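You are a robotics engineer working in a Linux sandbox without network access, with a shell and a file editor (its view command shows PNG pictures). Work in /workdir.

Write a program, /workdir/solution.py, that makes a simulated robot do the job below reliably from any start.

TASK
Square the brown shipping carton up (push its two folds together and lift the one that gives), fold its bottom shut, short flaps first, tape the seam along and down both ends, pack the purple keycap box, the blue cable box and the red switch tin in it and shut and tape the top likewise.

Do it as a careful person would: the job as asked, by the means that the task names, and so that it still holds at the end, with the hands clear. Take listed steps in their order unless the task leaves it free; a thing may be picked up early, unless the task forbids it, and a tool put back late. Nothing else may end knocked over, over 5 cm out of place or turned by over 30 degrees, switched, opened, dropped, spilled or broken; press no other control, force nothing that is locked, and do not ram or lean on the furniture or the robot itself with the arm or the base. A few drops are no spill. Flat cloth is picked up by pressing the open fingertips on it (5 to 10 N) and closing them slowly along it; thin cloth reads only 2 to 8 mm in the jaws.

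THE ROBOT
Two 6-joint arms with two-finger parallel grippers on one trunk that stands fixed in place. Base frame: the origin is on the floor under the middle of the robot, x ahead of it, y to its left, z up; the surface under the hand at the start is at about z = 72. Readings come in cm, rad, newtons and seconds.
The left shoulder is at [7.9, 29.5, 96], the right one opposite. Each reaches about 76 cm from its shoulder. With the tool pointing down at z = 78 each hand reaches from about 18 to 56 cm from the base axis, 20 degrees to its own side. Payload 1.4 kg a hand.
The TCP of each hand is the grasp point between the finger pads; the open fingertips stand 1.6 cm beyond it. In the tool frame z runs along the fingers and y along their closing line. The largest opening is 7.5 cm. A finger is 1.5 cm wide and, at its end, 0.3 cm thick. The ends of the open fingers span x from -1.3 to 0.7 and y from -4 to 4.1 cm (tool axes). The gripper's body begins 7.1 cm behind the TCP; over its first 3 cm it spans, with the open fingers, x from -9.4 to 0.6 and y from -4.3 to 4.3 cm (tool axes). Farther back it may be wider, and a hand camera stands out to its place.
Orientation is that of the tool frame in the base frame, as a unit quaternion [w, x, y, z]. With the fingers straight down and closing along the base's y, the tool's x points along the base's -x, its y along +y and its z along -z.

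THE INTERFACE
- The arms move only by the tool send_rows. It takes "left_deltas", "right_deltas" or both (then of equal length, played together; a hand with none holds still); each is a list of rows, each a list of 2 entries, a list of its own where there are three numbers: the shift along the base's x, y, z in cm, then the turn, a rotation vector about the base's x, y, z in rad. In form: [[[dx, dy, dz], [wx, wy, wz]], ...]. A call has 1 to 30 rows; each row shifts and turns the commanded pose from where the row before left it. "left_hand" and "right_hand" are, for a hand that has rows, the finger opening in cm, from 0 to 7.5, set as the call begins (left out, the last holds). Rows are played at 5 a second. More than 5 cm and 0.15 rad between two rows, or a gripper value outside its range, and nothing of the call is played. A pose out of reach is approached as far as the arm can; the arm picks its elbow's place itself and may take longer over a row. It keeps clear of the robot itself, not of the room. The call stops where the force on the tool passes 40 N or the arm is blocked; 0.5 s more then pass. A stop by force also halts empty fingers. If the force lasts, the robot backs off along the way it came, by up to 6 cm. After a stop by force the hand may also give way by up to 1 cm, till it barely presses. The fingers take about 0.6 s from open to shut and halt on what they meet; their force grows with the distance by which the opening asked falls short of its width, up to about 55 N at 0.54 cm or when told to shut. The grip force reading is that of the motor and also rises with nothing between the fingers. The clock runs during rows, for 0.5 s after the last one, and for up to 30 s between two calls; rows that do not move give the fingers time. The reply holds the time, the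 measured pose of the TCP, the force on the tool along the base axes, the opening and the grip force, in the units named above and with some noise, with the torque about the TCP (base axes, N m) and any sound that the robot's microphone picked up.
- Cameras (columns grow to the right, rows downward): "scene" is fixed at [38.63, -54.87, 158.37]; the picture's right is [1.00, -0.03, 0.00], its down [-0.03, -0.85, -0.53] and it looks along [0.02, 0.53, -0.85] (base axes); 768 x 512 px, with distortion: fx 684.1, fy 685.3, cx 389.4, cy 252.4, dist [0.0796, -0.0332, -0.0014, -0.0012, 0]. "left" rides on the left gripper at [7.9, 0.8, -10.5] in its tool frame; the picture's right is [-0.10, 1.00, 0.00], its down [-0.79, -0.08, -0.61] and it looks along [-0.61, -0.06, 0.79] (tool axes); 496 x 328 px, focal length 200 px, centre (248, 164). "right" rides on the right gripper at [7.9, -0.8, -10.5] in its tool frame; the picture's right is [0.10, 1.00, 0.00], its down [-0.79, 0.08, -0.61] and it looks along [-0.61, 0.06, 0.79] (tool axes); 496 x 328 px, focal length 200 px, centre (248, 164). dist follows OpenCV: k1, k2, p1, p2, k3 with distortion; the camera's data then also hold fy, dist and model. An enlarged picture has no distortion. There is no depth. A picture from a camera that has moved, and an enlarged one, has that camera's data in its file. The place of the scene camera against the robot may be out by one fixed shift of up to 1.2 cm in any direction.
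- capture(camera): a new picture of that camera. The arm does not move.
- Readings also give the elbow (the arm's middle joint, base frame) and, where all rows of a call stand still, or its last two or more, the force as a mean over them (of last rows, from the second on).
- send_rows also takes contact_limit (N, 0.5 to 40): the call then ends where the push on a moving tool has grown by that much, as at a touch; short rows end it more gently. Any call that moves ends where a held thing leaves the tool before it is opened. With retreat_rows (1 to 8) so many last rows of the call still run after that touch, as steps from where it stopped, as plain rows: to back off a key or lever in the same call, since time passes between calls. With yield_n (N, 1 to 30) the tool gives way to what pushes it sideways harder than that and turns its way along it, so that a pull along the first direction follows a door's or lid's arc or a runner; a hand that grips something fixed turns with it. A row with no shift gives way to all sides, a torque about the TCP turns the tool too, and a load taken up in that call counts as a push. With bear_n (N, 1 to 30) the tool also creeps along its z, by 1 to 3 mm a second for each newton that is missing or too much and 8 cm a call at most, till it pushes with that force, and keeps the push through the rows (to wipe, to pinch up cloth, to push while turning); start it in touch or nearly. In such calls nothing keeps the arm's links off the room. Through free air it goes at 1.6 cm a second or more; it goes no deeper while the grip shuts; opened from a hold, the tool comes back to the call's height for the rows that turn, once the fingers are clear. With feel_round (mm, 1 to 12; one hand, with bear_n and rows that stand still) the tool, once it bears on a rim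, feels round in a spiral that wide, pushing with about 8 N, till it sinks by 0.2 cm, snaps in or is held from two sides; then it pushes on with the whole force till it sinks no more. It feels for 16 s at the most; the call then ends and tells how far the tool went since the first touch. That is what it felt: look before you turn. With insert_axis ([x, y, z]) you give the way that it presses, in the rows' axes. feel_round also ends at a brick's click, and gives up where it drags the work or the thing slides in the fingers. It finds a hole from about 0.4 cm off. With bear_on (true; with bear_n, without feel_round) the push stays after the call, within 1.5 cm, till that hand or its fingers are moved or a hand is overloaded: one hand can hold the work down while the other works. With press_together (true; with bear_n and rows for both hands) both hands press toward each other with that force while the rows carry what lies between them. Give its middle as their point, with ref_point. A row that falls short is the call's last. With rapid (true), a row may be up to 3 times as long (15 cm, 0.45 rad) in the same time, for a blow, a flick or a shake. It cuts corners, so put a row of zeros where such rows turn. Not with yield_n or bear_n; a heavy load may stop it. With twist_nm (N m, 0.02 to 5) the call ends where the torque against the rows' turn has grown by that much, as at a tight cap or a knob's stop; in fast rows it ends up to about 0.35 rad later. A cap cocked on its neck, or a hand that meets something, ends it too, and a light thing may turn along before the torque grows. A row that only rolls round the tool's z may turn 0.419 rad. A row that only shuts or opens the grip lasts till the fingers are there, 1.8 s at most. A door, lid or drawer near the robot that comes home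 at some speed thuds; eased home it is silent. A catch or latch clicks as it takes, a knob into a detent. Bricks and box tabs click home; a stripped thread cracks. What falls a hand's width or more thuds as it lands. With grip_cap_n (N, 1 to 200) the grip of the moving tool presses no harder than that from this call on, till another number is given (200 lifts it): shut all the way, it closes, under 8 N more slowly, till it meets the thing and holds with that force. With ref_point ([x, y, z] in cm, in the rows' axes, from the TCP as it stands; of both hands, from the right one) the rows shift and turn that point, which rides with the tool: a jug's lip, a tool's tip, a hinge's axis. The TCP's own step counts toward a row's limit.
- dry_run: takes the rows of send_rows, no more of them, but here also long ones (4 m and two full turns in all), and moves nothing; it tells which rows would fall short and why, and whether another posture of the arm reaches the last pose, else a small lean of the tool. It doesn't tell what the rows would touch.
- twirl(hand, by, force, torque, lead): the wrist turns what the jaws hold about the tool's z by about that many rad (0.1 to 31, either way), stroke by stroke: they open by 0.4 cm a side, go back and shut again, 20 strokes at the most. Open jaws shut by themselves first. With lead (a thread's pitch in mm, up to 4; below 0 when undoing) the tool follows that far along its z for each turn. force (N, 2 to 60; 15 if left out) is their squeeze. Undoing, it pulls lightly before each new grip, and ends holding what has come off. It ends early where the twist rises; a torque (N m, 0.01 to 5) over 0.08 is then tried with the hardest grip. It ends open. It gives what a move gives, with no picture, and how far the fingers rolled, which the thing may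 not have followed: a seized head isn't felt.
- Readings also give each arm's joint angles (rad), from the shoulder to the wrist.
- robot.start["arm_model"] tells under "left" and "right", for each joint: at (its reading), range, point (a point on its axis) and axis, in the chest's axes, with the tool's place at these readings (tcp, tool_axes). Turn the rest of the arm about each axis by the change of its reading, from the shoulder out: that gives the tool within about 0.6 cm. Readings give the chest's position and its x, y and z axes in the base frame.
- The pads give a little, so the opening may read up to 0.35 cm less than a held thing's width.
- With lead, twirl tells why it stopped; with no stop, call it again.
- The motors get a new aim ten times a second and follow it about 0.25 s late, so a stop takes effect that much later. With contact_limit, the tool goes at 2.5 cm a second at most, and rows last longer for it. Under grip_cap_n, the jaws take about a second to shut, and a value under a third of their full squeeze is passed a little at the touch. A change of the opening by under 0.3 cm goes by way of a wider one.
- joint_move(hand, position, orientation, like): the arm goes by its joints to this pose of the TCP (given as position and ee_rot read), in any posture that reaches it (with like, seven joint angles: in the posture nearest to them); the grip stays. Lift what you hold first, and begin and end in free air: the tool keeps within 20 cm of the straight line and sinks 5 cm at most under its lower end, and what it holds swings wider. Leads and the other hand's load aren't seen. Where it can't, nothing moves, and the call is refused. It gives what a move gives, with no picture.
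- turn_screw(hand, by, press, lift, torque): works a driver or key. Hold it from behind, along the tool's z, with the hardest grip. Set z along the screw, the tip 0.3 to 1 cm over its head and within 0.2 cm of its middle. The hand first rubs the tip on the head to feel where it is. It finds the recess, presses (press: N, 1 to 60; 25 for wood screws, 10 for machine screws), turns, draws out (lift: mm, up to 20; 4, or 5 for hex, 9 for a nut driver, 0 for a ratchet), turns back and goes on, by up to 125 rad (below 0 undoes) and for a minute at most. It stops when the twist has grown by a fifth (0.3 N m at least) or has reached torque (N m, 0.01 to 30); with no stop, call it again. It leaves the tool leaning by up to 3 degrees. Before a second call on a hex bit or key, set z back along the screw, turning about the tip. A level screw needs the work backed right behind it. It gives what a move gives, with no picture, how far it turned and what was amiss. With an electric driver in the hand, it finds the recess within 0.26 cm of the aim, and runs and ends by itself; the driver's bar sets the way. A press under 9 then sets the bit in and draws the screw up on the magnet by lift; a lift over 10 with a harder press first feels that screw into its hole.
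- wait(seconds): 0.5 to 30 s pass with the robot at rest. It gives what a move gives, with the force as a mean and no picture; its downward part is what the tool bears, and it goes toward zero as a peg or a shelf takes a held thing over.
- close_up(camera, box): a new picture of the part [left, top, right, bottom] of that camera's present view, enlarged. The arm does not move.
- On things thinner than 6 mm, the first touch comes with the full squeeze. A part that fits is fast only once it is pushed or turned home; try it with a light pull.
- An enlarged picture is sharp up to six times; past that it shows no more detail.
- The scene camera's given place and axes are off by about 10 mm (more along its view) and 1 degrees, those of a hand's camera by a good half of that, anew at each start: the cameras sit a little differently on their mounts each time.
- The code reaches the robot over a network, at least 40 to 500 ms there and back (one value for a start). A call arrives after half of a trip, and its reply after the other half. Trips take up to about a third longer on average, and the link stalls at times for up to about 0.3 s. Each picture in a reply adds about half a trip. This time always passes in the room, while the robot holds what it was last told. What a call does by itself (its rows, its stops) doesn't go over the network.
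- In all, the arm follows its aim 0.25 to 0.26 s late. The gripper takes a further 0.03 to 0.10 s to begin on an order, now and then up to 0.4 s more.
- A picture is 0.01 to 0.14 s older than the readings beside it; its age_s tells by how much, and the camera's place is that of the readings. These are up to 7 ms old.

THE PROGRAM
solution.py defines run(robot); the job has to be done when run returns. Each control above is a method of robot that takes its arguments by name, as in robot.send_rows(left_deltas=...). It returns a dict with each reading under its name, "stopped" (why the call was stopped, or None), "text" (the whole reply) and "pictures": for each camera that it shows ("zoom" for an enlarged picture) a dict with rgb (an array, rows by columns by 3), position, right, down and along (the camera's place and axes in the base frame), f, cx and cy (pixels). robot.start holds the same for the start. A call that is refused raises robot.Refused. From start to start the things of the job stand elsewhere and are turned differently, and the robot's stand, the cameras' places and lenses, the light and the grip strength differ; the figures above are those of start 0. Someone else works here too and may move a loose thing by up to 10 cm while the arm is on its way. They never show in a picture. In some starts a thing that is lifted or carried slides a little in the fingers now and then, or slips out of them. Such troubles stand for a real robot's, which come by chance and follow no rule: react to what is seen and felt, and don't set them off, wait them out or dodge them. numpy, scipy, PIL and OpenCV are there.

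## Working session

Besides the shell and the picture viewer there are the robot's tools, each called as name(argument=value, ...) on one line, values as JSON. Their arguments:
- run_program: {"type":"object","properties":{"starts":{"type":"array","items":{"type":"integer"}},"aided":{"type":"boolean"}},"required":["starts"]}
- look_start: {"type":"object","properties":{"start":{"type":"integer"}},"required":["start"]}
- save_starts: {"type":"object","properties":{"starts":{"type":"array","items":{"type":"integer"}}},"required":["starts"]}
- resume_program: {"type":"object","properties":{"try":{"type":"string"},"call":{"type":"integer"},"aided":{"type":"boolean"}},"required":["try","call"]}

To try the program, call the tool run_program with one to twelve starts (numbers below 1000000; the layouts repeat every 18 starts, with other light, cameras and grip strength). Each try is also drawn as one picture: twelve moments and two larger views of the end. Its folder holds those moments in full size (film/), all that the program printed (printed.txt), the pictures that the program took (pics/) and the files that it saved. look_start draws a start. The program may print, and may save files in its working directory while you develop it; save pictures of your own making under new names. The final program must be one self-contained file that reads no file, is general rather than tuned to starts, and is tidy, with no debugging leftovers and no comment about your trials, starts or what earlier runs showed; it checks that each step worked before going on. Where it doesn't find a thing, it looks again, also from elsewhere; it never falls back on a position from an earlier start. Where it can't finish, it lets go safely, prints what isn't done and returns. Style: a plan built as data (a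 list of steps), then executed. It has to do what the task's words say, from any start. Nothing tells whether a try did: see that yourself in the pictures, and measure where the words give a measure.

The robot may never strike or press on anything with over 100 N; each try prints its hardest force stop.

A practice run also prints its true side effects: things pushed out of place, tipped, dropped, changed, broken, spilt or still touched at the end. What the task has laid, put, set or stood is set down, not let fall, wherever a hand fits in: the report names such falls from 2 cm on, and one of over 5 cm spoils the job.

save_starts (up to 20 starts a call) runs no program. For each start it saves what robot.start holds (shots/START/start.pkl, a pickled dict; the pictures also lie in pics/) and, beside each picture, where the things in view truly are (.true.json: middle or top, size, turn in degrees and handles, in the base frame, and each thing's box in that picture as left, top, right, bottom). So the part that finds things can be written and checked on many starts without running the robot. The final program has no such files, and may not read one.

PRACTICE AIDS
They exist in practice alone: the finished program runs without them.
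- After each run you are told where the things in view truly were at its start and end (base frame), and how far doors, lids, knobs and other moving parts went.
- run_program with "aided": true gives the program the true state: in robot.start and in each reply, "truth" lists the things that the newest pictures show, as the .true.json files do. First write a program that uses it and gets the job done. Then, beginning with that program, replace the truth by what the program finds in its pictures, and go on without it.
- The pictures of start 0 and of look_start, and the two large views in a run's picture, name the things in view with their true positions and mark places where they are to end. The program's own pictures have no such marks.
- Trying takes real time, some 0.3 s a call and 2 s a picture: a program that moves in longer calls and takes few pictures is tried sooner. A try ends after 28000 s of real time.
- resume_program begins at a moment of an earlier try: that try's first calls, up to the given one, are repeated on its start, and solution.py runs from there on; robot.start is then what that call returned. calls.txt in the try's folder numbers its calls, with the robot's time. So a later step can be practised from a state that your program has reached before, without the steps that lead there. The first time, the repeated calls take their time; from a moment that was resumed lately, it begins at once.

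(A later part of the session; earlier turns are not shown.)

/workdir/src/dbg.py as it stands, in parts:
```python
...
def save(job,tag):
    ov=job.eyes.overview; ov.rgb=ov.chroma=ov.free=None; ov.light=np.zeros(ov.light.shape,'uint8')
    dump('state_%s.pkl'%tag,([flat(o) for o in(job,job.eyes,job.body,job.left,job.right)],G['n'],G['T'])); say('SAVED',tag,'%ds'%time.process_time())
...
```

run_program(starts=[36,37,39,40,41,42,43,44,46,47], aided=true)

```text
start 36: the program ran to its end; ended at 1336 s after 681 calls; force stops 0; side effects: none; picture: runs/062_start36/film.png
truly, at the start (base frame, cm): brown shipping carton middle [34.6, -6.6, 73.1], turned -4.0 degrees; purple keycap box middle [26.4, 23.6, 74.4], turned -135.0 degrees; brown shipping carton inside top [34.2, -10.8, 80.7], turned -4.0 degrees; blue cable box middle [37.0, 18.3, 74.7], turned -94.0 degrees; red switch tin middle [52.0, 24.0, 75.0], turned 99.0 degrees; brown shipping carton left bottom flap middle [30.9, -14.6, 73.7], turned to 0.0 degrees (shut 90.0, open 0.0); brown shipping carton front bottom flap middle [33.9, -15.2, 73.1], turned to 0.0 degrees (shut 90.0, open 0.0); brown shipping carton left wall middle [31.6, -6.4, 73.7], turned to 2.0 degrees (shut 90.0, open 0.0); brown shipping carton left top flap middle [32.2, 1.8, 73.7], turned to 0.0 degrees (shut 90.0, open 0.0); brown shipping carton front top flap middle [35.2, 2.0, 73.1], turned to 0.0 degrees (shut 90.0, open 0.0); packing board middle [36.2, -11.7, 72.4], turned -90.0 degrees; brown shipping carton back top flap middle [50.2, 0.8, 74.0], turned to 0.0 degrees (shut 90.0, open 0.0); brown shipping carton back bottom flap middle [48.8, -16.4, 74.0], turned to 0.0 degrees (shut 90.0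, open 0.0); brown shipping carton back wall middle [49.5, -7.8, 74.0], turned to 178.0 degrees (shut 90.0, open 0.0); brown shipping carton right bottom flap middle [51.9, -16.2, 73.3], turned to -0.0 degrees (shut 90.0, open 0.0); red tape gun middle [34.7, -40.5, 75.8], turned 5.0 degrees
truly, at the end (base frame, cm): brown shipping carton middle [51.6, -10.8, 77.9], turned -45.0 degrees; folded purple t-shirt middle [29.5, 59.9, 75.1], turned -89.0 degrees; folded purple t-shirt middle [29.2, 60.2, 73.0], turned -91.0 degrees
truly, parts that move: brown shipping carton left bottom flap turns from 90 (shut) to 0 (open) degrees: 0 at the start, -0.1 to 136.4 on the way, 89.7 at the end; brown shipping carton front bottom flap turns from 90 (shut) to 0 (open) degrees: 0 at the start, -1.9 to 90.3 on the way, 90 at the end; brown shipping carton left wall turns from 90 (shut) to 0 (open) degrees: 2 at the start, 2 to 134.7 on the way, 89.9 at the end; brown shipping carton left top flap turns from 90 (shut) to 0 (open) degrees: 0 at the start, -1.9 to 131.1 on the way, 89.7 at the end; brown shipping carton front top flap turns from 90 (shut) to 0 (open) degrees: 0 at the start, -2.1 to 90 on the way, 90 at the end; brown shipping carton back top flap turns from 90 (shut) to 0 (open) degrees: 0 at the start, -1.7 to 90.3 on the way, 89.9 at the end; brown shipping carton back bottom flap turns from 90 (shut) to 0 (open) degrees: 0 at the start, -2.7 to 90.3 on the way, 90 at the end; brown shipping carton back wall turns from 90 (shut) to 0 (open) degrees: 178 at the start, 45.3 to 178 on the way, 90.1 at the end
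23:680 24:681 clock 1335.9 T? [ 46.2 -16.2  77.9] 45 t90 w90? b 89? 90? 89? 90? t 89? 89? 89? 90?

start 37: the program ran to its end; ended at 1243 s after 679 calls; force stops 0; side effects: none; picture: runs/062_start37/film.png
truly, at the start (base frame, cm): brown shipping carton middle [32.3, -9.1, 73.1], turned -92.0 degrees; purple keycap box middle [34.6, 15.6, 74.4], turned 166.0 degrees; brown shipping carton inside top [28.1, -8.9, 80.7], turned -92.0 degrees; blue cable box middle [49.7, 6.5, 74.7], turned -175.0 degrees; red switch tin middle [48.9, 23.9, 74.7], turned 150.0 degrees; brown shipping carton left wall middle [32.4, -6.1, 73.7], turned to 2.0 degrees (shut 90.0, open 0.0); brown shipping carton left bottom flap middle [24.2, -5.8, 73.7], turned to 0.0 degrees (shut 90.0, open 0.0); brown shipping carton front bottom flap middle [23.7, -8.8, 73.1], turned to 0.0 degrees (shut 90.0, open 0.0); packing board middle [37.0, -15.3, 72.4], turned -92.0 degrees; brown shipping carton left top flap middle [40.6, -6.4, 73.7], turned to 0.0 degrees (shut 90.0, open 0.0); brown shipping carton front top flap middle [40.9, -9.4, 73.1], turned to 0.0 degrees (shut 90.0, open 0.0); brown shipping carton back wall middle [31.7, -24.1, 74.0], turned to 178.0 degrees (shut 90.0, open 0.0); brown shipping carton back bottom flap middle [23.1, -23.7, 74.0], turned to 0.0 degrees (shut 90.0, open 0.0); brown shipping carton back top flap middle [40.4, -24.4, 74.0], turned to 0.0 degrees (shut 90.0, open 0.0); brown shipping carton right wall middle [31.6, -27.1, 73.3], turned to 2.0 degrees (shut 90.0, open 0.0); brown shipping carton right bottom flap middle [23.4, -26.8, 73.3], turned to -0.0 degrees (shut 90.0, open 0.0)
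truly, at the end (base frame, cm): brown shipping carton middle [51.1, -10.6, 77.9], turned -46.0 degrees; red tape gun middle [34.7, -43.9, 75.8], turned 3.0 degrees; folded blue shorts middle [28.5, -87.0, 74.3], turned -89.0 degrees; folded blue shorts middle [27.0, -86.8, 72.7], turned -91.0 degrees; folded purple t-shirt middle [29.5, 59.9, 75.1], turned -89.0 degrees; yellow tray middle [52.2, -65.5, 73.5], turned -90.0 degrees; folded purple t-shirt middle [29.2, 60.2, 73.0], turned -91.0 degrees; blue shorts middle [52.1, -87.3, 73.9], its own corners (two of the hem, then the upper outer ends) [[50.3, -86.2, 72.2], [59.0, -98.5, 73.1], [62.6, -82.4, 73.6], [61.2, -88.2, 72.1]], the middle of its top edge [60.8, -86.2, 72.9], 31% lying open
truly, parts that move: brown shipping carton left wall turns from 90 (shut) to 0 (open) degrees: 2 at the start, 2 to 134.8 on the way, 90 at the end; brown shipping carton left bottom flap turns from 90 (shut) to 0 (open) degrees: 0 at the start, -0.9 to 132.2 on the way, 89.7 at the end; brown shipping carton front bottom flap turns from 90 (shut) to 0 (open) degrees: 0 at the start, -2.3 to 90.3 on the way, 90 at the end; brown shipping carton left top flap turns from 90 (shut) to 0 (open) degrees: 0 at the start, -0.9 to 131.1 on the way, 90 at the end; brown shipping carton front top flap turns from 90 (shut) to 0 (open) degrees: 0 at the start, -1 to 90.3 on the way, 90.3 at the end; brown shipping carton back wall turns from 90 (shut) to 0 (open) degrees: 178 at the start, 45.2 to 178 on the way, 90 at the end; brown shipping carton back bottom flap turns from 90 (shut) to 0 (open) degrees: 0 at the start, -2.9 to 90.3 on the way, 90 at the end; brown shipping carton back top flap turns from 90 (shut) to 0 (open) degrees: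 0 at the start, -2.4 to 90.3 on the way, 90.1 at the end
23:678 24:679 clock 1242.6 T? [ 45.6 -16.   77.9] 44 t90 w90? b 89? 90? 89? 90? t 90? 90? 90? 90?

start 39: the program ran to its end; ended at 2030 s after 970 calls; force stops 0; side effects: none; picture: runs/062_start39/film.png
truly, at the start (base frame, cm): brown shipping carton middle [47.0, -18.9, 73.1], turned -87.0 degrees; purple keycap box middle [36.8, 5.3, 74.4], turned 102.0 degrees; brown shipping carton inside top [42.8, -19.1, 80.7], turned -87.0 degrees; blue cable box middle [47.7, -1.8, 74.7], turned -39.0 degrees; red switch tin middle [61.6, 2.9, 75.0], turned 13.0 degrees; brown shipping carton back bottom flap middle [39.2, -34.3, 74.0], turned to 0.0 degrees (shut 90.0, open 0.0); brown shipping carton front bottom flap middle [38.4, -19.4, 73.1], turned to 0.0 degrees (shut 90.0, open 0.0); brown shipping carton left bottom flap middle [38.6, -16.3, 73.7], turned to 0.0 degrees (shut 90.0, open 0.0); brown shipping carton back wall middle [47.8, -33.9, 74.0], turned to 178.0 degrees (shut 90.0, open 0.0); packing board middle [48.0, -25.4, 72.4], turned -91.0 degrees; brown shipping carton left wall middle [46.9, -15.9, 73.7], turned to 2.0 degrees (shut 90.0, open 0.0); brown shipping carton back top flap middle [56.4, -33.4, 74.0], turned to 0.0 degrees (shut 90.0, open 0.0); brown shipping carton front top flap middle [55.7, -18.4, 73.1], turned to 0.0 degrees (shut 90.0, open 0.0); brown shipping carton left top flap middle [55.1, -15.5, 73.7], turned to 0.0 degrees (shut 90.0, open 0.0); red tape gun middle [46.0, -54.2, 75.8], turned 4.0 degrees
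truly, at the end (base frame, cm): brown shipping carton middle [52.2, -10.6, 77.9], turned -46.0 degrees; red tape gun middle [38.9, -62.5, 75.8], turned 44.0 degrees; brown shipping carton back top flap middle [43.9, -18.7, 82.7], turned to 90.1 degrees (shut 90.0, open 0.0); brown shipping carton back wall middle [41.1, -21.3, 77.9], turned to 90.3 degrees (shut 90.0, open 0.0)
truly, parts that move: brown shipping carton back bottom flap turns from 90 (shut) to 0 (open) degrees: 0 at the start, -2.2 to 90.3 on the way, 90 at the end; brown shipping carton front bottom flap turns from 90 (shut) to 0 (open) degrees: 0 at the start, -2.5 to 90.3 on the way, 90 at the end; brown shipping carton left bottom flap turns from 90 (shut) to 0 (open) degrees: 0 at the start, -0.1 to 126.9 on the way, 89.7 at the end; brown shipping carton back wall turns from 90 (shut) to 0 (open) degrees: 178 at the start, 48.6 to 178 on the way, 90.3 at the end; brown shipping carton left wall turns from 90 (shut) to 0 (open) degrees: 2 at the start, 2 to 131.4 on the way, 89.7 at the end; brown shipping carton back top flap turns from 90 (shut) to 0 (open) degrees: 0 at the start, -2.8 to 90.3 on the way, 90.1 at the end; brown shipping carton front top flap turns from 90 (shut) to 0 (open) degrees: 0 at the start, -2 to 90.3 on the way, 90.3 at the end; brown shipping carton left top flap turns from 90 (shut) to 0 (open) degrees: 0 at the start, -2.8 to 126.5 on the way, 89.9 at the end
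20:666 21:684 clock None T [ 46.7 -15.9  77.9] 44 t90 w90 b 89? 90? 89? 90? t 90? 90 89? 90?
#379 the strip does not cover the seam and both ends [('seal', 1748)]
#786 the strip does not cover the seam and both ends [('seal', 1748)]
#875 the strip does not cover the seam and both ends [('seal', 1748)]
#964 the strip does not cover the seam and both ends [('seal', 1748)]
FAIL #967 RuntimeError('too many troubles') [('run', 2031), ('steps', 2026), ('attempt', 1932), ('DEBUG_TROUBLE', 2016)] T [ 46.7 -15.9  77.9] 44 t90 w90 b 89? 90? 89? 90? t 90? 90 89? 90?

start 40: the program ran to its end; ended at 1671 s after 776 calls; force stops 0; side effects: none; picture: runs/062_start40/film.png
truly, at the start (base frame, cm): brown shipping carton middle [38.4, -11.1, 73.1], turned -90.0 degrees; purple keycap box middle [48.4, 21.3, 74.2], turned 127.0 degrees; brown shipping carton inside top [34.2, -11.1, 80.7], turned -90.0 degrees; blue cable box middle [42.9, 7.6, 74.7], turned -68.0 degrees; red switch tin middle [54.6, 3.0, 75.0], turned 14.0 degrees; folded purple t-shirt middle [34.5, 54.9, 75.1], turned -89.0 degrees; folded purple t-shirt middle [34.2, 55.2, 73.0], turned -91.0 degrees; brown shipping carton left wall middle [38.4, -8.1, 73.7], turned to 2.0 degrees (shut 90.0, open 0.0); brown shipping carton front bottom flap middle [29.7, -11.1, 73.1], turned to 0.0 degrees (shut 90.0, open 0.0); packing board middle [41.3, -18.6, 72.4], turned -90.0 degrees; brown shipping carton left bottom flap middle [30.2, -8.1, 73.7], turned to 0.0 degrees (shut 90.0, open 0.0); brown shipping carton back wall middle [38.3, -26.1, 74.0], turned to 178.0 degrees (shut 90.0, open 0.0); brown shipping carton back bottom flap middle [29.7, -26.1, 74.0], turned to 0.0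 degrees (shut 90.0, open 0.0); brown shipping carton front top flap middle [47.0, -11.2, 73.1], turned to 0.0 degrees (shut 90.0, open 0.0); brown shipping carton left top flap middle [46.6, -8.2, 73.7], turned to 0.0 degrees (shut 90.0, open 0.0); brown shipping carton back top flap middle [46.9, -26.2, 74.0], turned to 0.0 degrees (shut 90.0, open 0.0)
truly, at the end (base frame, cm): brown shipping carton middle [51.9, -11.9, 77.9], turned -45.0 degrees; folded purple t-shirt middle [34.5, 54.9, 75.1], turned -89.0 degrees; red tape gun middle [40.8, -47.0, 75.8], turned 4.0 degrees; brown shipping carton back top flap middle [43.7, -20.0, 82.7], turned to 90.0 degrees (shut 90.0, open 0.0); brown shipping carton back wall middle [41.0, -22.7, 77.9], turned to 90.2 degrees (shut 90.0, open 0.0)
truly, parts that move: brown shipping carton left wall turns from 90 (shut) to 0 (open) degrees: 2 at the start, 2 to 135 on the way, 89.8 at the end; brown shipping carton front bottom flap turns from 90 (shut) to 0 (open) degrees: 0 at the start, -2.9 to 90.3 on the way, 90 at the end; brown shipping carton left bottom flap turns from 90 (shut) to 0 (open) degrees: 0 at the start, 0 to 134.6 on the way, 89.7 at the end; brown shipping carton back wall turns from 90 (shut) to 0 (open) degrees: 178 at the start, 45 to 178 on the way, 90.2 at the end; brown shipping carton back bottom flap turns from 90 (shut) to 0 (open) degrees: 0 at the start, -1.7 to 90.3 on the way, 90 at the end; brown shipping carton front top flap turns from 90 (shut) to 0 (open) degrees: 0 at the start, -1.2 to 90.3 on the way, 90.3 at the end; brown shipping carton left top flap turns from 90 (shut) to 0 (open) degrees: 0 at the start, -0.5 to 131.1 on the way, 90 at the end; brown shipping carton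 back top flap turns from 90 (shut) to 0 (open) degrees: 0 at the start, -3.4 to 90.3 on the way, 90 at the end
23:775 24:776 clock 1670.8 T [ 46.5 -17.3  77.9] 45 t90 w90 b 89? 90? 89? 90? t 90? 90 90? 90?
#667 the strip does not cover the seam and both ends [('seal', 1748)]

start 41: the program ran to its end; ended at 1582 s after 916 calls; force stops 0; side effects: none; picture: runs/062_start41/film.png
truly, at the start (base frame, cm): brown shipping carton middle [48.9, -17.2, 73.1], turned -89.0 degrees; purple keycap box middle [38.4, 8.3, 74.4], turned 178.0 degrees; brown shipping carton inside top [44.7, -17.2, 80.7], turned -89.0 degrees; blue cable box middle [51.5, 3.7, 74.7], turned 100.0 degrees; red switch tin middle [59.0, 12.2, 75.0], turned -10.0 degrees; folded purple t-shirt middle [44.5, 49.9, 75.1], turned -89.0 degrees; folded purple t-shirt middle [44.2, 50.2, 73.0], turned -91.0 degrees; brown shipping carton front bottom flap middle [40.3, -17.3, 73.1], turned to 0.0 degrees (shut 90.0, open 0.0); brown shipping carton left bottom flap middle [40.6, -14.3, 73.7], turned to 0.0 degrees (shut 90.0, open 0.0); brown shipping carton back bottom flap middle [40.6, -32.3, 74.0], turned to 0.0 degrees (shut 90.0, open 0.0); brown shipping carton right bottom flap middle [41.0, -35.3, 73.3], turned to -0.0 degrees (shut 90.0, open 0.0); brown shipping carton left wall middle [48.9, -14.1, 73.7], turned to 2.0 degrees (shut 90.0, open 0.0); brown shipping carton back wall middle [49.2, -32.1, 74.0], turned to 178.0 degrees (shut 90.0, open 0.0); packing board middle [52.1, -24.6, 72.4], turned -89.0 degrees; brown shipping carton right wall middle [49.3, -35.2, 73.3], turned to 2.0 degrees (shut 90.0, open 0.0); brown shipping carton left top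 flap middle [57.1, -14.0, 73.7], turned to 0.0 degrees (shut 90.0, open 0.0)
truly, at the end (base frame, cm): brown shipping carton middle [51.3, -11.2, 77.9], turned -44.0 degrees; folded purple t-shirt middle [44.5, 49.9, 75.1], turned -89.0 degrees; folded purple t-shirt middle [44.2, 50.2, 73.0], turned -91.0 degrees
truly, parts that move: brown shipping carton front bottom flap turns from 90 (shut) to 0 (open) degrees: 0 at the start, -2.4 to 90.3 on the way, 90 at the end; brown shipping carton left bottom flap turns from 90 (shut) to 0 (open) degrees: 0 at the start, -0.6 to 130.7 on the way, 89.7 at the end; brown shipping carton back bottom flap turns from 90 (shut) to 0 (open) degrees: 0 at the start, -1.5 to 90.3 on the way, 90 at the end; brown shipping carton right bottom flap turns from 90 (shut) to 0 (open) degrees: -0 at the start, -0.2 to 134.1 on the way, 89.7 at the end; brown shipping carton left wall turns from 90 (shut) to 0 (open) degrees: 2 at the start, 2 to 133.2 on the way, 89.8 at the end; brown shipping carton back wall turns from 90 (shut) to 0 (open) degrees: 178 at the start, 46.8 to 178 on the way, 90.2 at the end; brown shipping carton right wall turns from 90 (shut) to 0 (open) degrees: 2 at the start, 2 to 133.2 on the way, 89.8 at the end; brown shipping carton left top flap turns from 90 (shut) to 0 (open) degrees: 0 at the start, -0.7 to 131.1 on the way, 89.9 at the end
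23:915 24:916 clock 1581.9 T? [ 46.  -16.7  77.9] 46 t90 w90? b 89? 90? 89? 90? t 89? 90? 89? 90?
#377 the strip does not cover the seam and both ends [('seal', 1748)]
#510 no way to take the purple keycap box [('pack', 1841), ('put_in', 1851), ('pick', 1212)]
#807 the strip does not cover the seam and both ends [('seal', 1748)]

start 42: the program ran to its end; ended at 1468 s after 787 calls; force stops 0; side effects: none; picture: runs/062_start42/film.png
truly, at the start (base frame, cm): brown shipping carton middle [34.1, -14.3, 73.1], turned -80.0 degrees; purple keycap box middle [24.6, 6.9, 74.4], turned 166.0 degrees; brown shipping carton inside top [29.9, -15.0, 80.7], turned -80.0 degrees; blue cable box middle [32.8, 17.0, 74.5], turned -94.0 degrees; red switch tin middle [48.1, 10.8, 75.0], turned 36.0 degrees; brown shipping carton left bottom flap middle [25.4, -12.7, 73.7], turned to 0.0 degrees (shut 90.0, open 0.0); brown shipping carton left wall middle [33.6, -11.3, 73.7], turned to 2.0 degrees (shut 90.0, open 0.0); brown shipping carton front bottom flap middle [25.6, -15.7, 73.1], turned to 0.0 degrees (shut 90.0, open 0.0); brown shipping carton left top flap middle [41.7, -9.9, 73.7], turned to 0.0 degrees (shut 90.0, open 0.0); packing board middle [37.4, -22.9, 72.4], turned -92.0 degrees; brown shipping carton front top flap middle [42.6, -12.8, 73.1], turned to 0.0 degrees (shut 90.0, open 0.0); brown shipping carton back wall middle [36.7, -29.0, 74.0], turned to 178.0 degrees (shut 90.0, open 0.0); brown shipping carton back bottom flap middle [28.1, -30.5, 74.0], turned to 0.0 degrees (shut 90.0, open 0.0); brown shipping carton back top flap middle [45.2, -27.5, 74.0], turned to 0.0 degrees (shut 90.0, open 0.0); folded purple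 t-shirt middle [29.5, 49.9, 75.1], turned -89.0 degrees; red tape gun middle [34.9, -51.6, 75.8], turned 3.0 degrees
truly, at the end (base frame, cm): brown shipping carton middle [51.9, -11.0, 77.9], turned -45.0 degrees; red tape gun middle [36.0, -51.3, 75.8], turned 4.0 degrees; folded purple t-shirt middle [29.5, 49.9, 75.1], turned -89.0 degrees; folded purple t-shirt middle [29.2, 50.2, 73.0], turned -91.0 degrees; brown shipping carton back top flap middle [43.7, -19.1, 82.7], turned to 89.8 degrees (shut 90.0, open 0.0); brown shipping carton back wall middle [40.9, -21.8, 77.9], turned to 90.2 degrees (shut 90.0, open 0.0)
truly, parts that move: brown shipping carton left bottom flap turns from 90 (shut) to 0 (open) degrees: 0 at the start, -2.6 to 132.5 on the way, 89.7 at the end; brown shipping carton left wall turns from 90 (shut) to 0 (open) degrees: 2 at the start, 2 to 135 on the way, 89.8 at the end; brown shipping carton front bottom flap turns from 90 (shut) to 0 (open) degrees: 0 at the start, -0.6 to 90.3 on the way, 90 at the end; brown shipping carton left top flap turns from 90 (shut) to 0 (open) degrees: 0 at the start, -2.7 to 130.6 on the way, 89.7 at the end; brown shipping carton front top flap turns from 90 (shut) to 0 (open) degrees: 0 at the start, -0.8 to 88 on the way, 88 at the end; brown shipping carton back wall turns from 90 (shut) to 0 (open) degrees: 178 at the start, 45 to 178 on the way, 90.2 at the end; brown shipping carton back bottom flap turns from 90 (shut) to 0 (open) degrees: 0 at the start, -1.3 to 90.3 on the way, 90 at the end; brown shipping carton back top flap turns from 90 (shut) to 0 (open) degrees: 0 at the start, -1.9 to 90.3 on the way, 89.8 at the end
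23:786 24:787 clock 1468.0 T [ 46.4 -16.4  77.9] 45 t90 w90 b 89? 90? 89? 90? t 89? 89 89? 88?
#677 the strip does not cover the seam and both ends [('seal', 1748)]

start 43: the program ran to its end; ended at 368 s after 205 calls; force stops 0; side effects: none; picture: runs/062_start43/film.png
truly, at the start (base frame, cm): brown shipping carton middle [37.9, -19.7, 73.1], turned -90.0 degrees; purple keycap box middle [39.7, 6.3, 74.4], turned 39.0 degrees; brown shipping carton inside top [33.7, -19.7, 80.7], turned -90.0 degrees; blue cable box middle [58.0, 3.8, 74.7], turned 92.0 degrees; red switch tin middle [27.9, -3.7, 75.0], turned 162.0 degrees; folded purple t-shirt middle [34.5, 44.9, 75.1], turned -89.0 degrees; folded purple t-shirt middle [34.2, 45.2, 73.0], turned -91.0 degrees; brown shipping carton back bottom flap middle [29.1, -34.7, 74.0], turned to 0.0 degrees (shut 90.0, open 0.0); brown shipping carton front bottom flap middle [29.3, -19.7, 73.1], turned to 0.0 degrees (shut 90.0, open 0.0); brown shipping carton left bottom flap middle [29.7, -16.7, 73.7], turned to 0.0 degrees (shut 90.0, open 0.0); brown shipping carton back wall middle [37.8, -34.7, 74.0], turned to 178.0 degrees (shut 90.0, open 0.0); brown shipping carton left wall middle [37.9, -16.7, 73.7], turned to 2.0 degrees (shut 90.0, open 0.0); packing board middle [40.8, -27.3, 72.4], turned -90.0 degrees; brown shipping carton back top flap middle [46.4, -34.8, 74.0], turned to 0.0 degrees (shut 90.0, open 0.0); brown shipping carton front top flap middle [46.5, -19.8, 73.1], turned to 0.0 degrees (shut 90.0, open 0.0); brown shipping carton left top flap middle [46.2, -16.8, 73.7], turned to 0.0 degrees (shut 90.0, open 0.0)
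truly, at the end (base frame, cm): brown shipping carton middle [40.9, 1.8, 73.1], turned -92.0 degrees; brown shipping carton inside top [36.7, 2.0, 80.7], turned -92.0 degrees; blue cable box middle [41.4, 24.3, 73.8], turned 91.0 degrees; red switch tin middle [51.8, 23.3, 74.1], turned 163.0 degrees; red tape gun middle [41.3, -62.3, 75.8], turned 45.0 degrees; packing board middle [40.8, -27.2, 72.4], turned -90.0 degrees
truly, parts that move: brown shipping carton back bottom flap turns from 90 (shut) to 0 (open) degrees: 0 at the start, 0 to 0 on the way, 0 at the end; brown shipping carton front bottom flap turns from 90 (shut) to 0 (open) degrees: 0 at the start, 0 to 0 on the way, 0 at the end; brown shipping carton left bottom flap turns from 90 (shut) to 0 (open) degrees: 0 at the start, 0 to 0 on the way, 0 at the end; brown shipping carton back wall turns from 90 (shut) to 0 (open) degrees: 178 at the start, 177.9 to 178 on the way, 178 at the end; brown shipping carton left wall turns from 90 (shut) to 0 (open) degrees: 2 at the start, 2 to 2.1 on the way, 2 at the end; brown shipping carton back top flap turns from 90 (shut) to 0 (open) degrees: 0 at the start, 0 to 0 on the way, 0 at the end; brown shipping carton front top flap turns from 90 (shut) to 0 (open) degrees: 0 at the start, 0 to 0.1 on the way, 0 at the end; brown shipping carton left top flap turns from 90 (shut) to 0 (open) degrees: 0 at the start, 0 to 0 on the way, 0 at the end
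GAVE UP 4 square the carton up
2:105 3:121 clock 368.0 T? [40.6 -5.7 73.5] -2 t0 w178? b 0? 0? 0? 0? t 0? 0? 0? 0?
#153 the folds did not give [('square', 1447)]
#193 the carton is not as it should be [('square', 1456), ('see_carton', 1148)]
#200 the carton is not as it should be [('square', 1434), ('see_carton', 1148)]

start 44: the program ran to its end; ended at 853 s after 487 calls; force stops 0; side effects: none; picture: runs/062_start44/film.png
truly, at the start (base frame, cm): brown shipping carton middle [34.3, -20.6, 73.1], turned -92.0 degrees; purple keycap box middle [26.3, -2.0, 74.4], turned -55.0 degrees; brown shipping carton inside top [30.1, -20.4, 80.7], turned -92.0 degrees; blue cable box middle [34.3, 11.5, 74.4], turned -18.0 degrees; red switch tin middle [48.0, -3.7, 75.0], turned 14.0 degrees; brown shipping carton front bottom flap middle [25.6, -20.3, 73.1], turned to 0.0 degrees (shut 90.0, open 0.0); brown shipping carton left bottom flap middle [26.1, -17.3, 73.7], turned to 0.0 degrees (shut 90.0, open 0.0); brown shipping carton left wall middle [34.3, -17.6, 73.7], turned to 2.0 degrees (shut 90.0, open 0.0); brown shipping carton back wall middle [33.8, -35.6, 74.0], turned to 178.0 degrees (shut 90.0, open 0.0); brown shipping carton back bottom flap middle [25.2, -35.3, 74.0], turned to 0.0 degrees (shut 90.0, open 0.0); packing board middle [37.0, -28.2, 72.4], turned -92.0 degrees; brown shipping carton right bottom flap middle [25.5, -38.3, 73.3], turned to -0.0 degrees (shut 90.0, open 0.0); brown shipping carton right wall middle [33.7, -38.6, 73.3], turned to 2.0 degrees (shut 90.0, open 0.0); brown shipping carton left top flap middle [42.6, -17.8, 73.7], turned to 0.0 degrees (shut 90.0, open 0.0); brown shipping carton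 front top flap middle [42.9, -20.8, 73.1], turned to 0.0 degrees (shut 90.0, open 0.0); brown shipping carton back top flap middle [42.4, -35.8, 74.0], turned to 0.0 degrees (shut 90.0, open 0.0)
truly, at the end (base frame, cm): brown shipping carton middle [46.6, -1.9, 77.9], turned -94.0 degrees; purple keycap box middle [52.3, 23.1, 73.5], turned 1.0 degrees; blue cable box middle [27.4, 24.6, 73.8], turned -92.0 degrees; folded purple t-shirt middle [29.5, 44.9, 75.1], turned -89.0 degrees; red tape gun middle [36.5, -63.1, 75.8], turned 47.0 degrees; folded purple t-shirt middle [29.2, 45.2, 73.0], turned -91.0 degrees; packing board middle [37.0, -28.2, 72.4], turned -92.0 degrees
truly, parts that move: brown shipping carton front bottom flap turns from 90 (shut) to 0 (open) degrees: 0 at the start, -2.1 to 90.3 on the way, 90.1 at the end; brown shipping carton left bottom flap turns from 90 (shut) to 0 (open) degrees: 0 at the start, -0.4 to 129.7 on the way, 89.8 at the end; brown shipping carton left wall turns from 90 (shut) to 0 (open) degrees: 2 at the start, 2 to 133.4 on the way, 89.9 at the end; brown shipping carton back wall turns from 90 (shut) to 0 (open) degrees: 178 at the start, 46.6 to 178 on the way, 90.1 at the end; brown shipping carton back bottom flap turns from 90 (shut) to 0 (open) degrees: 0 at the start, -2.1 to 90.3 on the way, 90 at the end; brown shipping carton right bottom flap turns from 90 (shut) to 0 (open) degrees: -0 at the start, -0.2 to 131.7 on the way, 89.8 at the end; brown shipping carton right wall turns from 90 (shut) to 0 (open) degrees: 2 at the start, 2 to 133.4 on the way, 89.9 at the end; brown shipping carton left top flap turns from 90 (shut) to 0 (open) degrees: 0 at the start, 0 to 0 on the way, 0 at the end
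GAVE UP 14 pack the purple keycap box
12:373 13:408 clock 853.0 T? [39.  -1.3 77.9] -4 t90 w90? b 89? 90? 89? 90? t 0? 1? 0? 0?
#430 the purple keycap box is not to be seen [('pack', 1841), ('put_in', 1851), ('pick', 1212)]
#455 the purple keycap box is not to be seen [('pack', 1841), ('put_in', 1851), ('pick', 1212)]
#481 the purple keycap box is not to be seen [('pack', 1841), ('put_in', 1851), ('pick', 1212)]

start 46: the program ran to its end; ended at 1632 s after 921 calls; force stops 0; side effects: none; picture: runs/062_start46/film.png
truly, at the start (base frame, cm): brown shipping carton middle [44.5, -6.3, 73.1], turned -91.0 degrees; purple keycap box middle [36.7, 18.2, 74.4], turned 145.0 degrees; brown shipping carton inside top [40.3, -6.3, 80.7], turned -91.0 degrees; blue cable box middle [50.1, 26.3, 74.4], turned 38.0 degrees; red switch tin middle [54.0, 14.3, 75.0], turned -171.0 degrees; brown shipping carton front bottom flap middle [35.8, -6.2, 73.1], turned to 0.0 degrees (shut 90.0, open 0.0); brown shipping carton left bottom flap middle [36.3, -3.2, 73.7], turned to 0.0 degrees (shut 90.0, open 0.0); folded purple t-shirt middle [39.5, 59.9, 75.1], turned -89.0 degrees; folded purple t-shirt middle [39.2, 60.2, 73.0], turned -91.0 degrees; brown shipping carton back bottom flap middle [35.5, -21.1, 74.0], turned to 0.0 degrees (shut 90.0, open 0.0); brown shipping carton left wall middle [44.5, -3.3, 73.7], turned to 2.0 degrees (shut 90.0, open 0.0); brown shipping carton back wall middle [44.1, -21.3, 74.0], turned to 178.0 degrees (shut 90.0, open 0.0); packing board middle [47.3, -13.9, 72.4], turned -91.0 degrees; brown shipping carton left top flap middle [52.8, -3.5, 73.7], turned to 0.0 degrees (shut 90.0, open 0.0); brown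 shipping carton front top flap middle [53.1, -6.5, 73.1], turned to 0.0 degrees (shut 90.0, open 0.0); brown shipping carton back top flap middle [52.8, -21.5, 74.0], turned to 0.0 degrees (shut 90.0, open 0.0)
truly, at the end (base frame, cm): brown shipping carton middle [51.9, -12.0, 77.9], turned -45.0 degrees; red tape gun middle [41.5, -51.0, 75.8], turned 54.0 degrees; brown shipping carton back top flap middle [43.9, -20.3, 82.7], turned to 90.1 degrees (shut 90.0, open 0.0); brown shipping carton back wall middle [41.2, -23.0, 77.9], turned to 90.3 degrees (shut 90.0, open 0.0); folded purple t-shirt middle [39.5, 59.9, 75.1], turned -89.0 degrees
truly, parts that move: brown shipping carton front bottom flap turns from 90 (shut) to 0 (open) degrees: 0 at the start, -1 to 90.3 on the way, 90 at the end; brown shipping carton left bottom flap turns from 90 (shut) to 0 (open) degrees: 0 at the start, -3 to 142.2 on the way, 89.7 at the end; brown shipping carton back bottom flap turns from 90 (shut) to 0 (open) degrees: 0 at the start, -1.4 to 90.3 on the way, 90 at the end; brown shipping carton left wall turns from 90 (shut) to 0 (open) degrees: 2 at the start, 2 to 134.5 on the way, 89.7 at the end; brown shipping carton back wall turns from 90 (shut) to 0 (open) degrees: 178 at the start, 45.5 to 178 on the way, 90.3 at the end; brown shipping carton left top flap turns from 90 (shut) to 0 (open) degrees: 0 at the start, -3.2 to 131.1 on the way, 89.9 at the end; brown shipping carton front top flap turns from 90 (shut) to 0 (open) degrees: 0 at the start, -1.2 to 90.3 on the way, 90.2 at the end; brown shipping carton back top flap turns from 90 (shut) to 0 (open) degrees: 0 at the start, -2.1 to 90.3 on the way, 90.1 at the end
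20:622 21:637 clock None T [ 46.5 -17.5  77.9] 45 t90 w90 b 89? 90? 89? 90? t 89? 90 89? 90?
#342 the strip does not cover the seam and both ends [('seal', 1748)]
#736 the strip does not cover the seam and both ends [('seal', 1748)]
#825 the strip does not cover the seam and both ends [('seal', 1748)]
#915 the strip does not cover the seam and both ends [('seal', 1748)]
FAIL #918 RuntimeError('too many troubles') [('run', 2031), ('steps', 2026), ('attempt', 1932), ('DEBUG_TROUBLE', 2016)] T [ 46.5 -17.5  77.9] 45 t90 w90 b 89? 90? 89? 90? t 89? 90 89? 90?

start 47: the program ran to its end; ended at 757 s after 369 calls; force stops 0; side effects: none; picture: runs/062_start47/film.png
truly, at the start (base frame, cm): purple keycap box middle [43.1, 14.8, 74.4], turned -11.0 degrees; brown shipping carton inside top [43.7, -16.5, 80.7], turned -46.0 degrees; blue cable box middle [54.8, 18.5, 74.6], turned -67.0 degrees; red switch tin middle [33.4, 6.0, 75.0], turned 11.0 degrees; folded purple t-shirt middle [39.5, 54.9, 75.1], turned -89.0 degrees; folded purple t-shirt middle [39.2, 55.2, 73.0], turned -91.0 degrees; brown shipping carton left bottom flap middle [38.7, -17.1, 73.7], turned to 0.0 degrees (shut 90.0, open 0.0); brown shipping carton front bottom flap middle [40.5, -19.5, 73.1], turned to 0.0 degrees (shut 90.0, open 0.0); brown shipping carton left wall middle [44.7, -11.4, 73.7], turned to 2.0 degrees (shut 90.0, open 0.0); packing board middle [48.0, -19.9, 72.4], turned -92.0 degrees; brown shipping carton back bottom flap middle [50.9, -30.4, 74.0], turned to 0.0 degrees (shut 90.0, open 0.0); brown shipping carton left top flap middle [50.6, -5.7, 73.7], turned to 0.0 degrees (shut 90.0, open 0.0); brown shipping carton back wall middle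 [57.1, -24.4, 74.0], turned to 178.0 degrees (shut 90.0, open 0.0); brown shipping carton front top flap middle [53.0, -7.6, 73.1], turned to 0.0 degrees (shut 90.0, open 0.0); brown shipping carton right bottom flap middle [53.2, -32.3, 73.3], turned to -0.0 degrees (shut 90.0, open 0.0); brown shipping carton back top flap middle [63.3, -18.4, 74.0], turned to 0.0 degrees (shut 90.0, open 0.0)
truly, at the end (base frame, cm): brown shipping carton middle [40.6, -22.7, 85.3], turned -39.0 degrees; purple keycap box middle [52.0, 39.8, 73.5], turned 1.0 degrees; blue cable box middle [42.3, 21.8, 73.8], turned 1.0 degrees; red switch tin middle [51.9, 30.9, 74.1], turned 11.0 degrees; folded purple t-shirt middle [39.5, 54.9, 75.1], turned -89.0 degrees; folded purple t-shirt middle [39.2, 55.2, 73.0], turned -91.0 degrees
truly, parts that move: brown shipping carton left bottom flap turns from 90 (shut) to 0 (open) degrees: 0 at the start, -1.4 to 130 on the way, 87.1 at the end; brown shipping carton front bottom flap turns from 90 (shut) to 0 (open) degrees: 0 at the start, -1.9 to 90.3 on the way, 52.3 at the end; brown shipping carton left wall turns from 90 (shut) to 0 (open) degrees: 2 at the start, 2 to 135 on the way, 89.9 at the end; brown shipping carton back bottom flap turns from 90 (shut) to 0 (open) degrees: 0 at the start, -2.5 to 85.4 on the way, 49.6 at the end; brown shipping carton left top flap turns from 90 (shut) to 0 (open) degrees: 0 at the start, 0 to 0 on the way, 0 at the end; brown shipping carton back wall turns from 90 (shut) to 0 (open) degrees: 178 at the start, 45 to 178 on the way, 90.1 at the end; brown shipping carton front top flap turns from 90 (shut) to 0 (open) degrees: 0 at the start, -0.3 to 3.3 on the way, 1.5 at the end;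 brown shipping carton right bottom flap turns from 90 (shut) to 0 (open) degrees: -0 at the start, -0 to 133.5 on the way, 87.1 at the end
GAVE UP 12 tape the bottom
10:259 11:274 clock 756.6 T? [ 45.5 -16.8  85.3] 51 t90 w90? b 87? 49? 87? 52? t 0? 1? 0? 1?
#310 stopped in row 1 (right hand): the held thing left the tool; the commanded pose is now the [('seal', 1743), ('tape', 1699), ('roll', 1693)]
#336 the tape gun is not to be seen [('seal', 1741), ('take_gun', 1681), ('grasp_gun', 1301)]
#362 the tape gun is not to be seen [('seal', 1741), ('take_gun', 1681), ('grasp_gun', 1301)]
```

```bash
cd /workdir/runs; for s in 36 37 39 40 41 42 44 46; do grep taped 062_start$s/log.txt | sed "s/^/$s /; s/taped//; s/  */ /g"; done; python3 - <<'E'
from PIL import Image,ImageDraw
import glob
L=[(39,0),(39,3),(39,4),(40,2),(41,0),(41,3),(42,2),(46,0),(46,3)]
W=Image.new('RGB',(496*3,328*3))
for i,(s,k) in enumerate(L):
    m=Image.open(sorted(glob.glob(f'062_start{s}/v*_tape.jpg'))[k]); ImageDraw.Draw(m).text((3,3),f'{s} {k}',fill=(255,255,0)); W.paste(m,(i%3*496,i//3*328))
W.save('../tmp/s.png')
E
```

```text
36 #348 left [7.5 7.5 7.5 6.9 7.1 6.8 6.7 7. ]
36 #351 right [8.1 8.2 8.3 8. 7.8 5.4 5.4 4.9]
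36 #658 left [7. 7.2 7.4 6.9 6.5 5.6 5.6 5.3]
36 #663 right [7.8 8.2 8. 8. 7.8 5.4 5.8 5.7]
37 #350 left [7.2 7.3 7.5 7.5 7.6 7.5 7.5 7. ]
37 #353 right [8.4 8.5 8.6 8.2 8.1 5.1 4.8 4.6]
37 #656 left [7.2 7. 7. 6.5 6. 6.1 5.9 5.6]
37 #661 right [7.9 8.1 8.1 8. 8.1 6.5 6.5 6.5]
39 #379 left [ nan nan nan 8.1 8.7 7.4 6.2 -0.1]
39 #469 left [nan nan 8.5 8.3 8.6 6.4 6.1 5.9]
39 #474 right [7.6 7.9 8. 8.3 8. 4.9 5.1 4.7]
39 #786 left [7.8 7.6 7.8 7.7 8. 5.6 3.1 0.2]
39 #875 left [7.6 7.9 8. 7.9 8. 5.4 3. 0.1]
39 #964 left [7.9 7.6 7.8 7.7 7.8 5.5 3.9 0.1]
40 #358 left [7.2 7.2 7.2 7.3 7.6 6.7 6.4 6.2]
40 #361 right [7.9 7.8 7.8 7.9 7.6 4.8 4.6 4.6]
40 #664 left [7.1 7.2 7.8 7.3 7.4 6.9 6.9 6.8]
40 #667 right [ nan 7.6 7.7 7.8 -0.1 0.3 0.1 5.1]
40 #755 left [7.1 7.2 7.4 7.3 7. 6.9 7.1 6.5]
40 #758 right [nan 7.7 7.7 7.8 7.6 6.5 5.9 5.4]
41 #374 left [7. 7.3 7.4 7.3 6.9 3.6 3.6 3.4]
41 #377 right [ 8.1 8.1 8.1 7.6 -0. 0.1 4.1 4.5]
41 #464 left [7. 7.2 7.2 7.2 6.9 3.6 3.4 3.5]
41 #467 right [8.4 8.1 8.3 8.4 8.1 4.3 5.4 4.7]
41 #802 left [7. 7. 7.2 7.3 7.2 5.5 5. 5.3]
41 #807 right [7.5 7.6 7.9 5.7 0.2 5.5 4.9 5. ]
41 #894 left [6.9 6.9 6.9 6.7 6.1 4.3 4. 4. ]
41 #899 right [7.6 8.3 8. 8. 7.5 5.6 5.1 4.9]
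42 #371 left [nan nan nan 7.3 7.2 4. 4. 4.2]
42 #376 right [7.7 7.9 8. 8. 7.8 5.9 6.5 5.8]
42 #677 left [7.1 7.1 7.7 7.5 7.8 6.1 0.8 0.1]
42 #767 left [7.3 7.3 7.1 7.3 6.9 4.1 4.3 4.1]
42 #770 right [nan 6.4 5.9 6. 5.9 5.8 5.7 5.8]
44 #368 left [nan nan 7.9 7.5 8.1 5.3 5.7 5. ]
44 #373 right [7.9 8.2 8.2 8.1 7.8 3.5 3.8 3.1]
46 #342 left [nan nan 7.3 7.2 6.9 4.4 0.2 0.2]
46 #430 left [nan nan nan 7. 6.6 3.6 3.8 4. ]
46 #433 right [7.7 7.8 7.9 7.9 7.8 4.8 4.5 4.7]
46 #736 left [ 7.2 7.1 7.2 7. 7.1 6.5 0.1 -0. ]
46 #825 left [7. 7.1 7.1 7.1 7.1 6.6 0.1 0.1]
46 #915 left [7.1 7. 7.1 7. 7.1 6.3 0.3 0. ]
```

View /workdir/tmp/s.png

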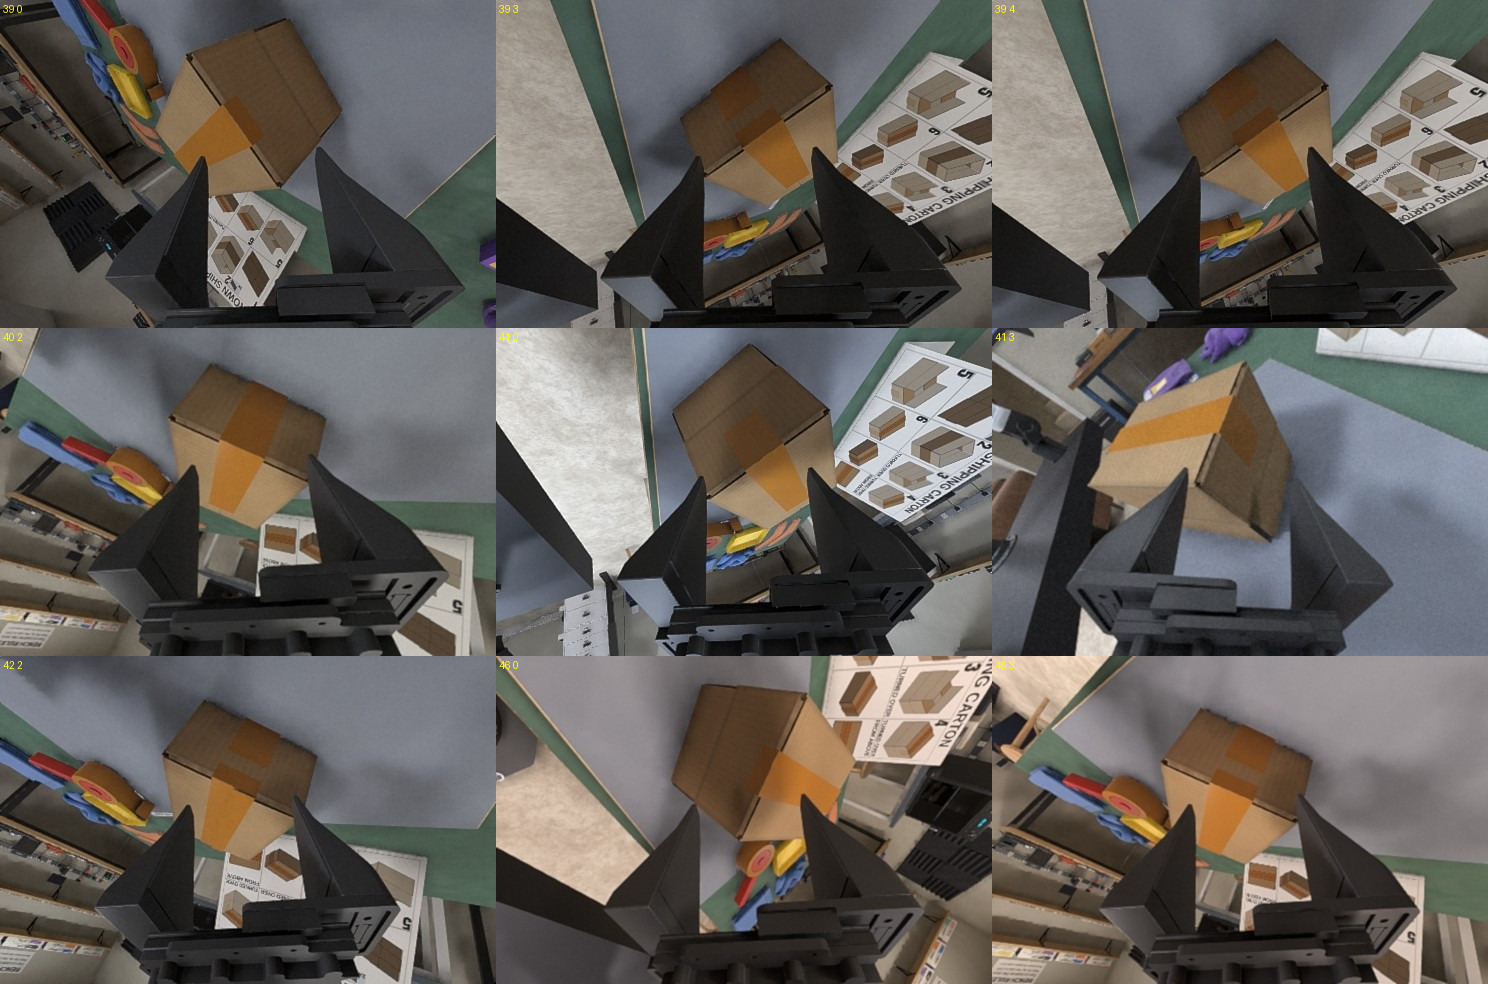

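```bash
cd /workdir/runs; python3 - <<'E'
from PIL import Image,ImageDraw
import glob
L=[(40,3),(41,1),(41,5)]
W=Image.new('RGB',(496*3,328))
for i,(s,k) in enumerate(L):
    m=Image.open(sorted(glob.glob(f'062_start{s}/v*_tape.jpg'))[k]).crop((60,0,390,220)).resize((496,328),Image.LANCZOS); ImageDraw.Draw(m).text((3,3),f'{s} {k}',fill=(255,255,0)); W.paste(m,(i%3*496,i//3*328))
W.save('../tmp/s.png')
E
f(){ grep -- ' -52 ' 062_start$1/log.txt | awk -v a=$2 -v b=$3 '{n=substr($1,2)+0} n>=a&&n<=b' | tail -n 9 | sed 's/ -52//; s/  */ /g'; echo; }; f 39 300 379; f 39 700 786; f 46 280 342; f 46 650 736; f 42 600 677; f 36 560 660
```

```text
#351 10.4 0.9 [-0. 9.7 0.9] [-2. 2. -4.]
#352 11.2 0.9 [ 0.3 11.7 0.1] [-1. 0. -4.]
#353 12.4 -2.3 [ 0. 11.8 -1. ] [ 2. -1. -3.] rip
#354 11.6 -2.3 [ 0.4 11.4 -0.9] [ 4. -7. -5.]
#355 11.4 -2.5 [ 0.4 11.4 -1. ] [ 4. -8. -7.]
#356 11.4 -3.9 [ 1. 11.6 -1.3] [ 2. -4. -7.]
#357 11.4 -5.3 [ 1.2 11.7 -1.5] [ 1. -3. -10.]
#358 11.4 -6.5 [ 1.3 11.8 -1.6] [ -0. -3. -13.]
#359 13.4 -6.1 [-1.6 13.2 -6. ] [-1. 1. 0.]

#758 10.4 1.0 [-0. 10. 1.] [-1. 1. -5.]
#759 11.2 1.0 [ 0.1 12.1 -0.2] [ 1. -1. -3.]
#760 12.5 -2.2 [ 0.2 12. -0.9] [ 2. -1. -4.] rip
#761 11.6 -2.2 [ 0.6 11.6 -0.8] [ 4. -7. -6.]
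#762 11.6 -2.4 [ 0.5 11.8 -0.9] [ 1. -5. -5.]
#763 11.6 -3.8 [ 0.8 12. -1.2] [ 2. -4. -8.]
#764 11.6 -5.2 [ 1.1 12.1 -1.4] [ 1. -4. -11.]
#765 11.6 -6.4 [ 1.4 12.2 -1.6] [ -0. -4. -14.]
#766 13.6 -6.0 [-1.6 13.4 -5.9] [-1. 1. 0.]

#314 10.4 1.0 [0. 9.6 1. ] [-0. 0. -6.]
#315 11.2 1.0 [ 0. 11.8 -0.7] [ 2. -2. -5.]
#316 12.4 -2.2 [ 0.3 11.7 -0.9] [ 3. -2. -4.] rip
#317 11.6 -2.2 [ 0.6 11.3 -0.8] [ 5. -8. -5.]
#318 11.3 -2.4 [ 0.6 11.3 -0.8] [ 5. -9. -8.]
#319 11.3 -3.8 [ 1.2 11.5 -1.1] [ 4. -6. -10.]
#320 11.3 -5.2 [ 1.4 11.6 -1.2] [ 3. -6. -12.]
#321 11.3 -6.4 [ 1.5 11.6 -1.3] [ 3. -6. -14.]
#322 13.3 -6.0 [-1.3 13.3 -5.8] [-1. 0. -1.]

#709 10.4 1.0 [0. 9.8 1. ] [ 1. -0. -6.]
#710 11.2 1.0 [-0.3 11.8 -0.8] [ 3. -3. -4.] rip
#711 12.4 -2.2 [ 0.2 11.6 -0.9] [ 5. -3. -5.]
#712 11.6 -2.2 [ 0.7 11.2 -0.7] [ 5. -8. -6.]
#713 11.2 -2.4 [ 0.8 11.2 -0.8] [ 6. -10. -8.]
#714 11.2 -3.8 [ 1.5 11.4 -1. ] [ 3. -6. -10.]
#715 11.2 -5.2 [ 1.6 11.5 -1.2] [ 3. -6. -12.]
#716 11.2 -6.4 [ 1.6 11.7 -1.3] [ 3. -6. -15.]
#717 13.2 -6.0 [-1.5 13.4 -5.5] [ 2. -1. -2.]

#649 10.4 1.9 [-0.1 10. 2. ] [-0. 1. -5.]
#650 11.2 2.0 [-0.5 12.1 0.1] [ 2. -2. -3.]
#651 12.5 -1.2 [ 0.4 12.2 -0.2] [ 3. -2. -3.] rip
#652 11.6 -1.2 [ 0.5 11.6 -0.1] [ 5. -8. -5.]
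#653 11.6 -1.4 [ 0.4 11.6 -0.1] [ 4. -7. -6.]
#654 11.6 -2.8 [ 0.9 11.9 -0.4] [ 4. -5. -9.]
#655 11.6 -4.2 [ 1.3 11.9 -0.5] [ 3. -5. -11.]
#656 11.6 -5.4 [ 1.4 12. -0.6] [ 2. -5. -13.]
#657 13.6 -5.0 [-1.4 13.9 -4.8] [ 0. -0. -1.]

#632 10.4 1.2 [-0.2 9.7 1.2] [-0. 1. -6.]
#633 11.2 1.2 [-0.4 12. -0.9] [ 1. -1. -3.]
#634 12.4 -2.0 [ 0.3 12.9 -2.7] [ 2. -1. 0.]
#635 11.6 -2.0 [ 0. 11.5 -2.2] [ 3. -6. -2.] rip
#636 11.5 -2.2 [ 0.1 11.4 -2.4] [ 3. -7. -4.]
#637 11.5 -3.6 [ 0.1 11.5 -3.8] [ 2. -6. -3.] rip
#638 11.5 -5.0 [ 0. 11.5 -5.2] [ 2. -6. -2.] snap rip
#639 11.5 -6.2 [-0. 11.5 -6.4] [ 2. -6. -3.] rip
#640 13.5 -5.8 [ 0.5 13.9 -5.8] [ 1. -1. -2.]
```

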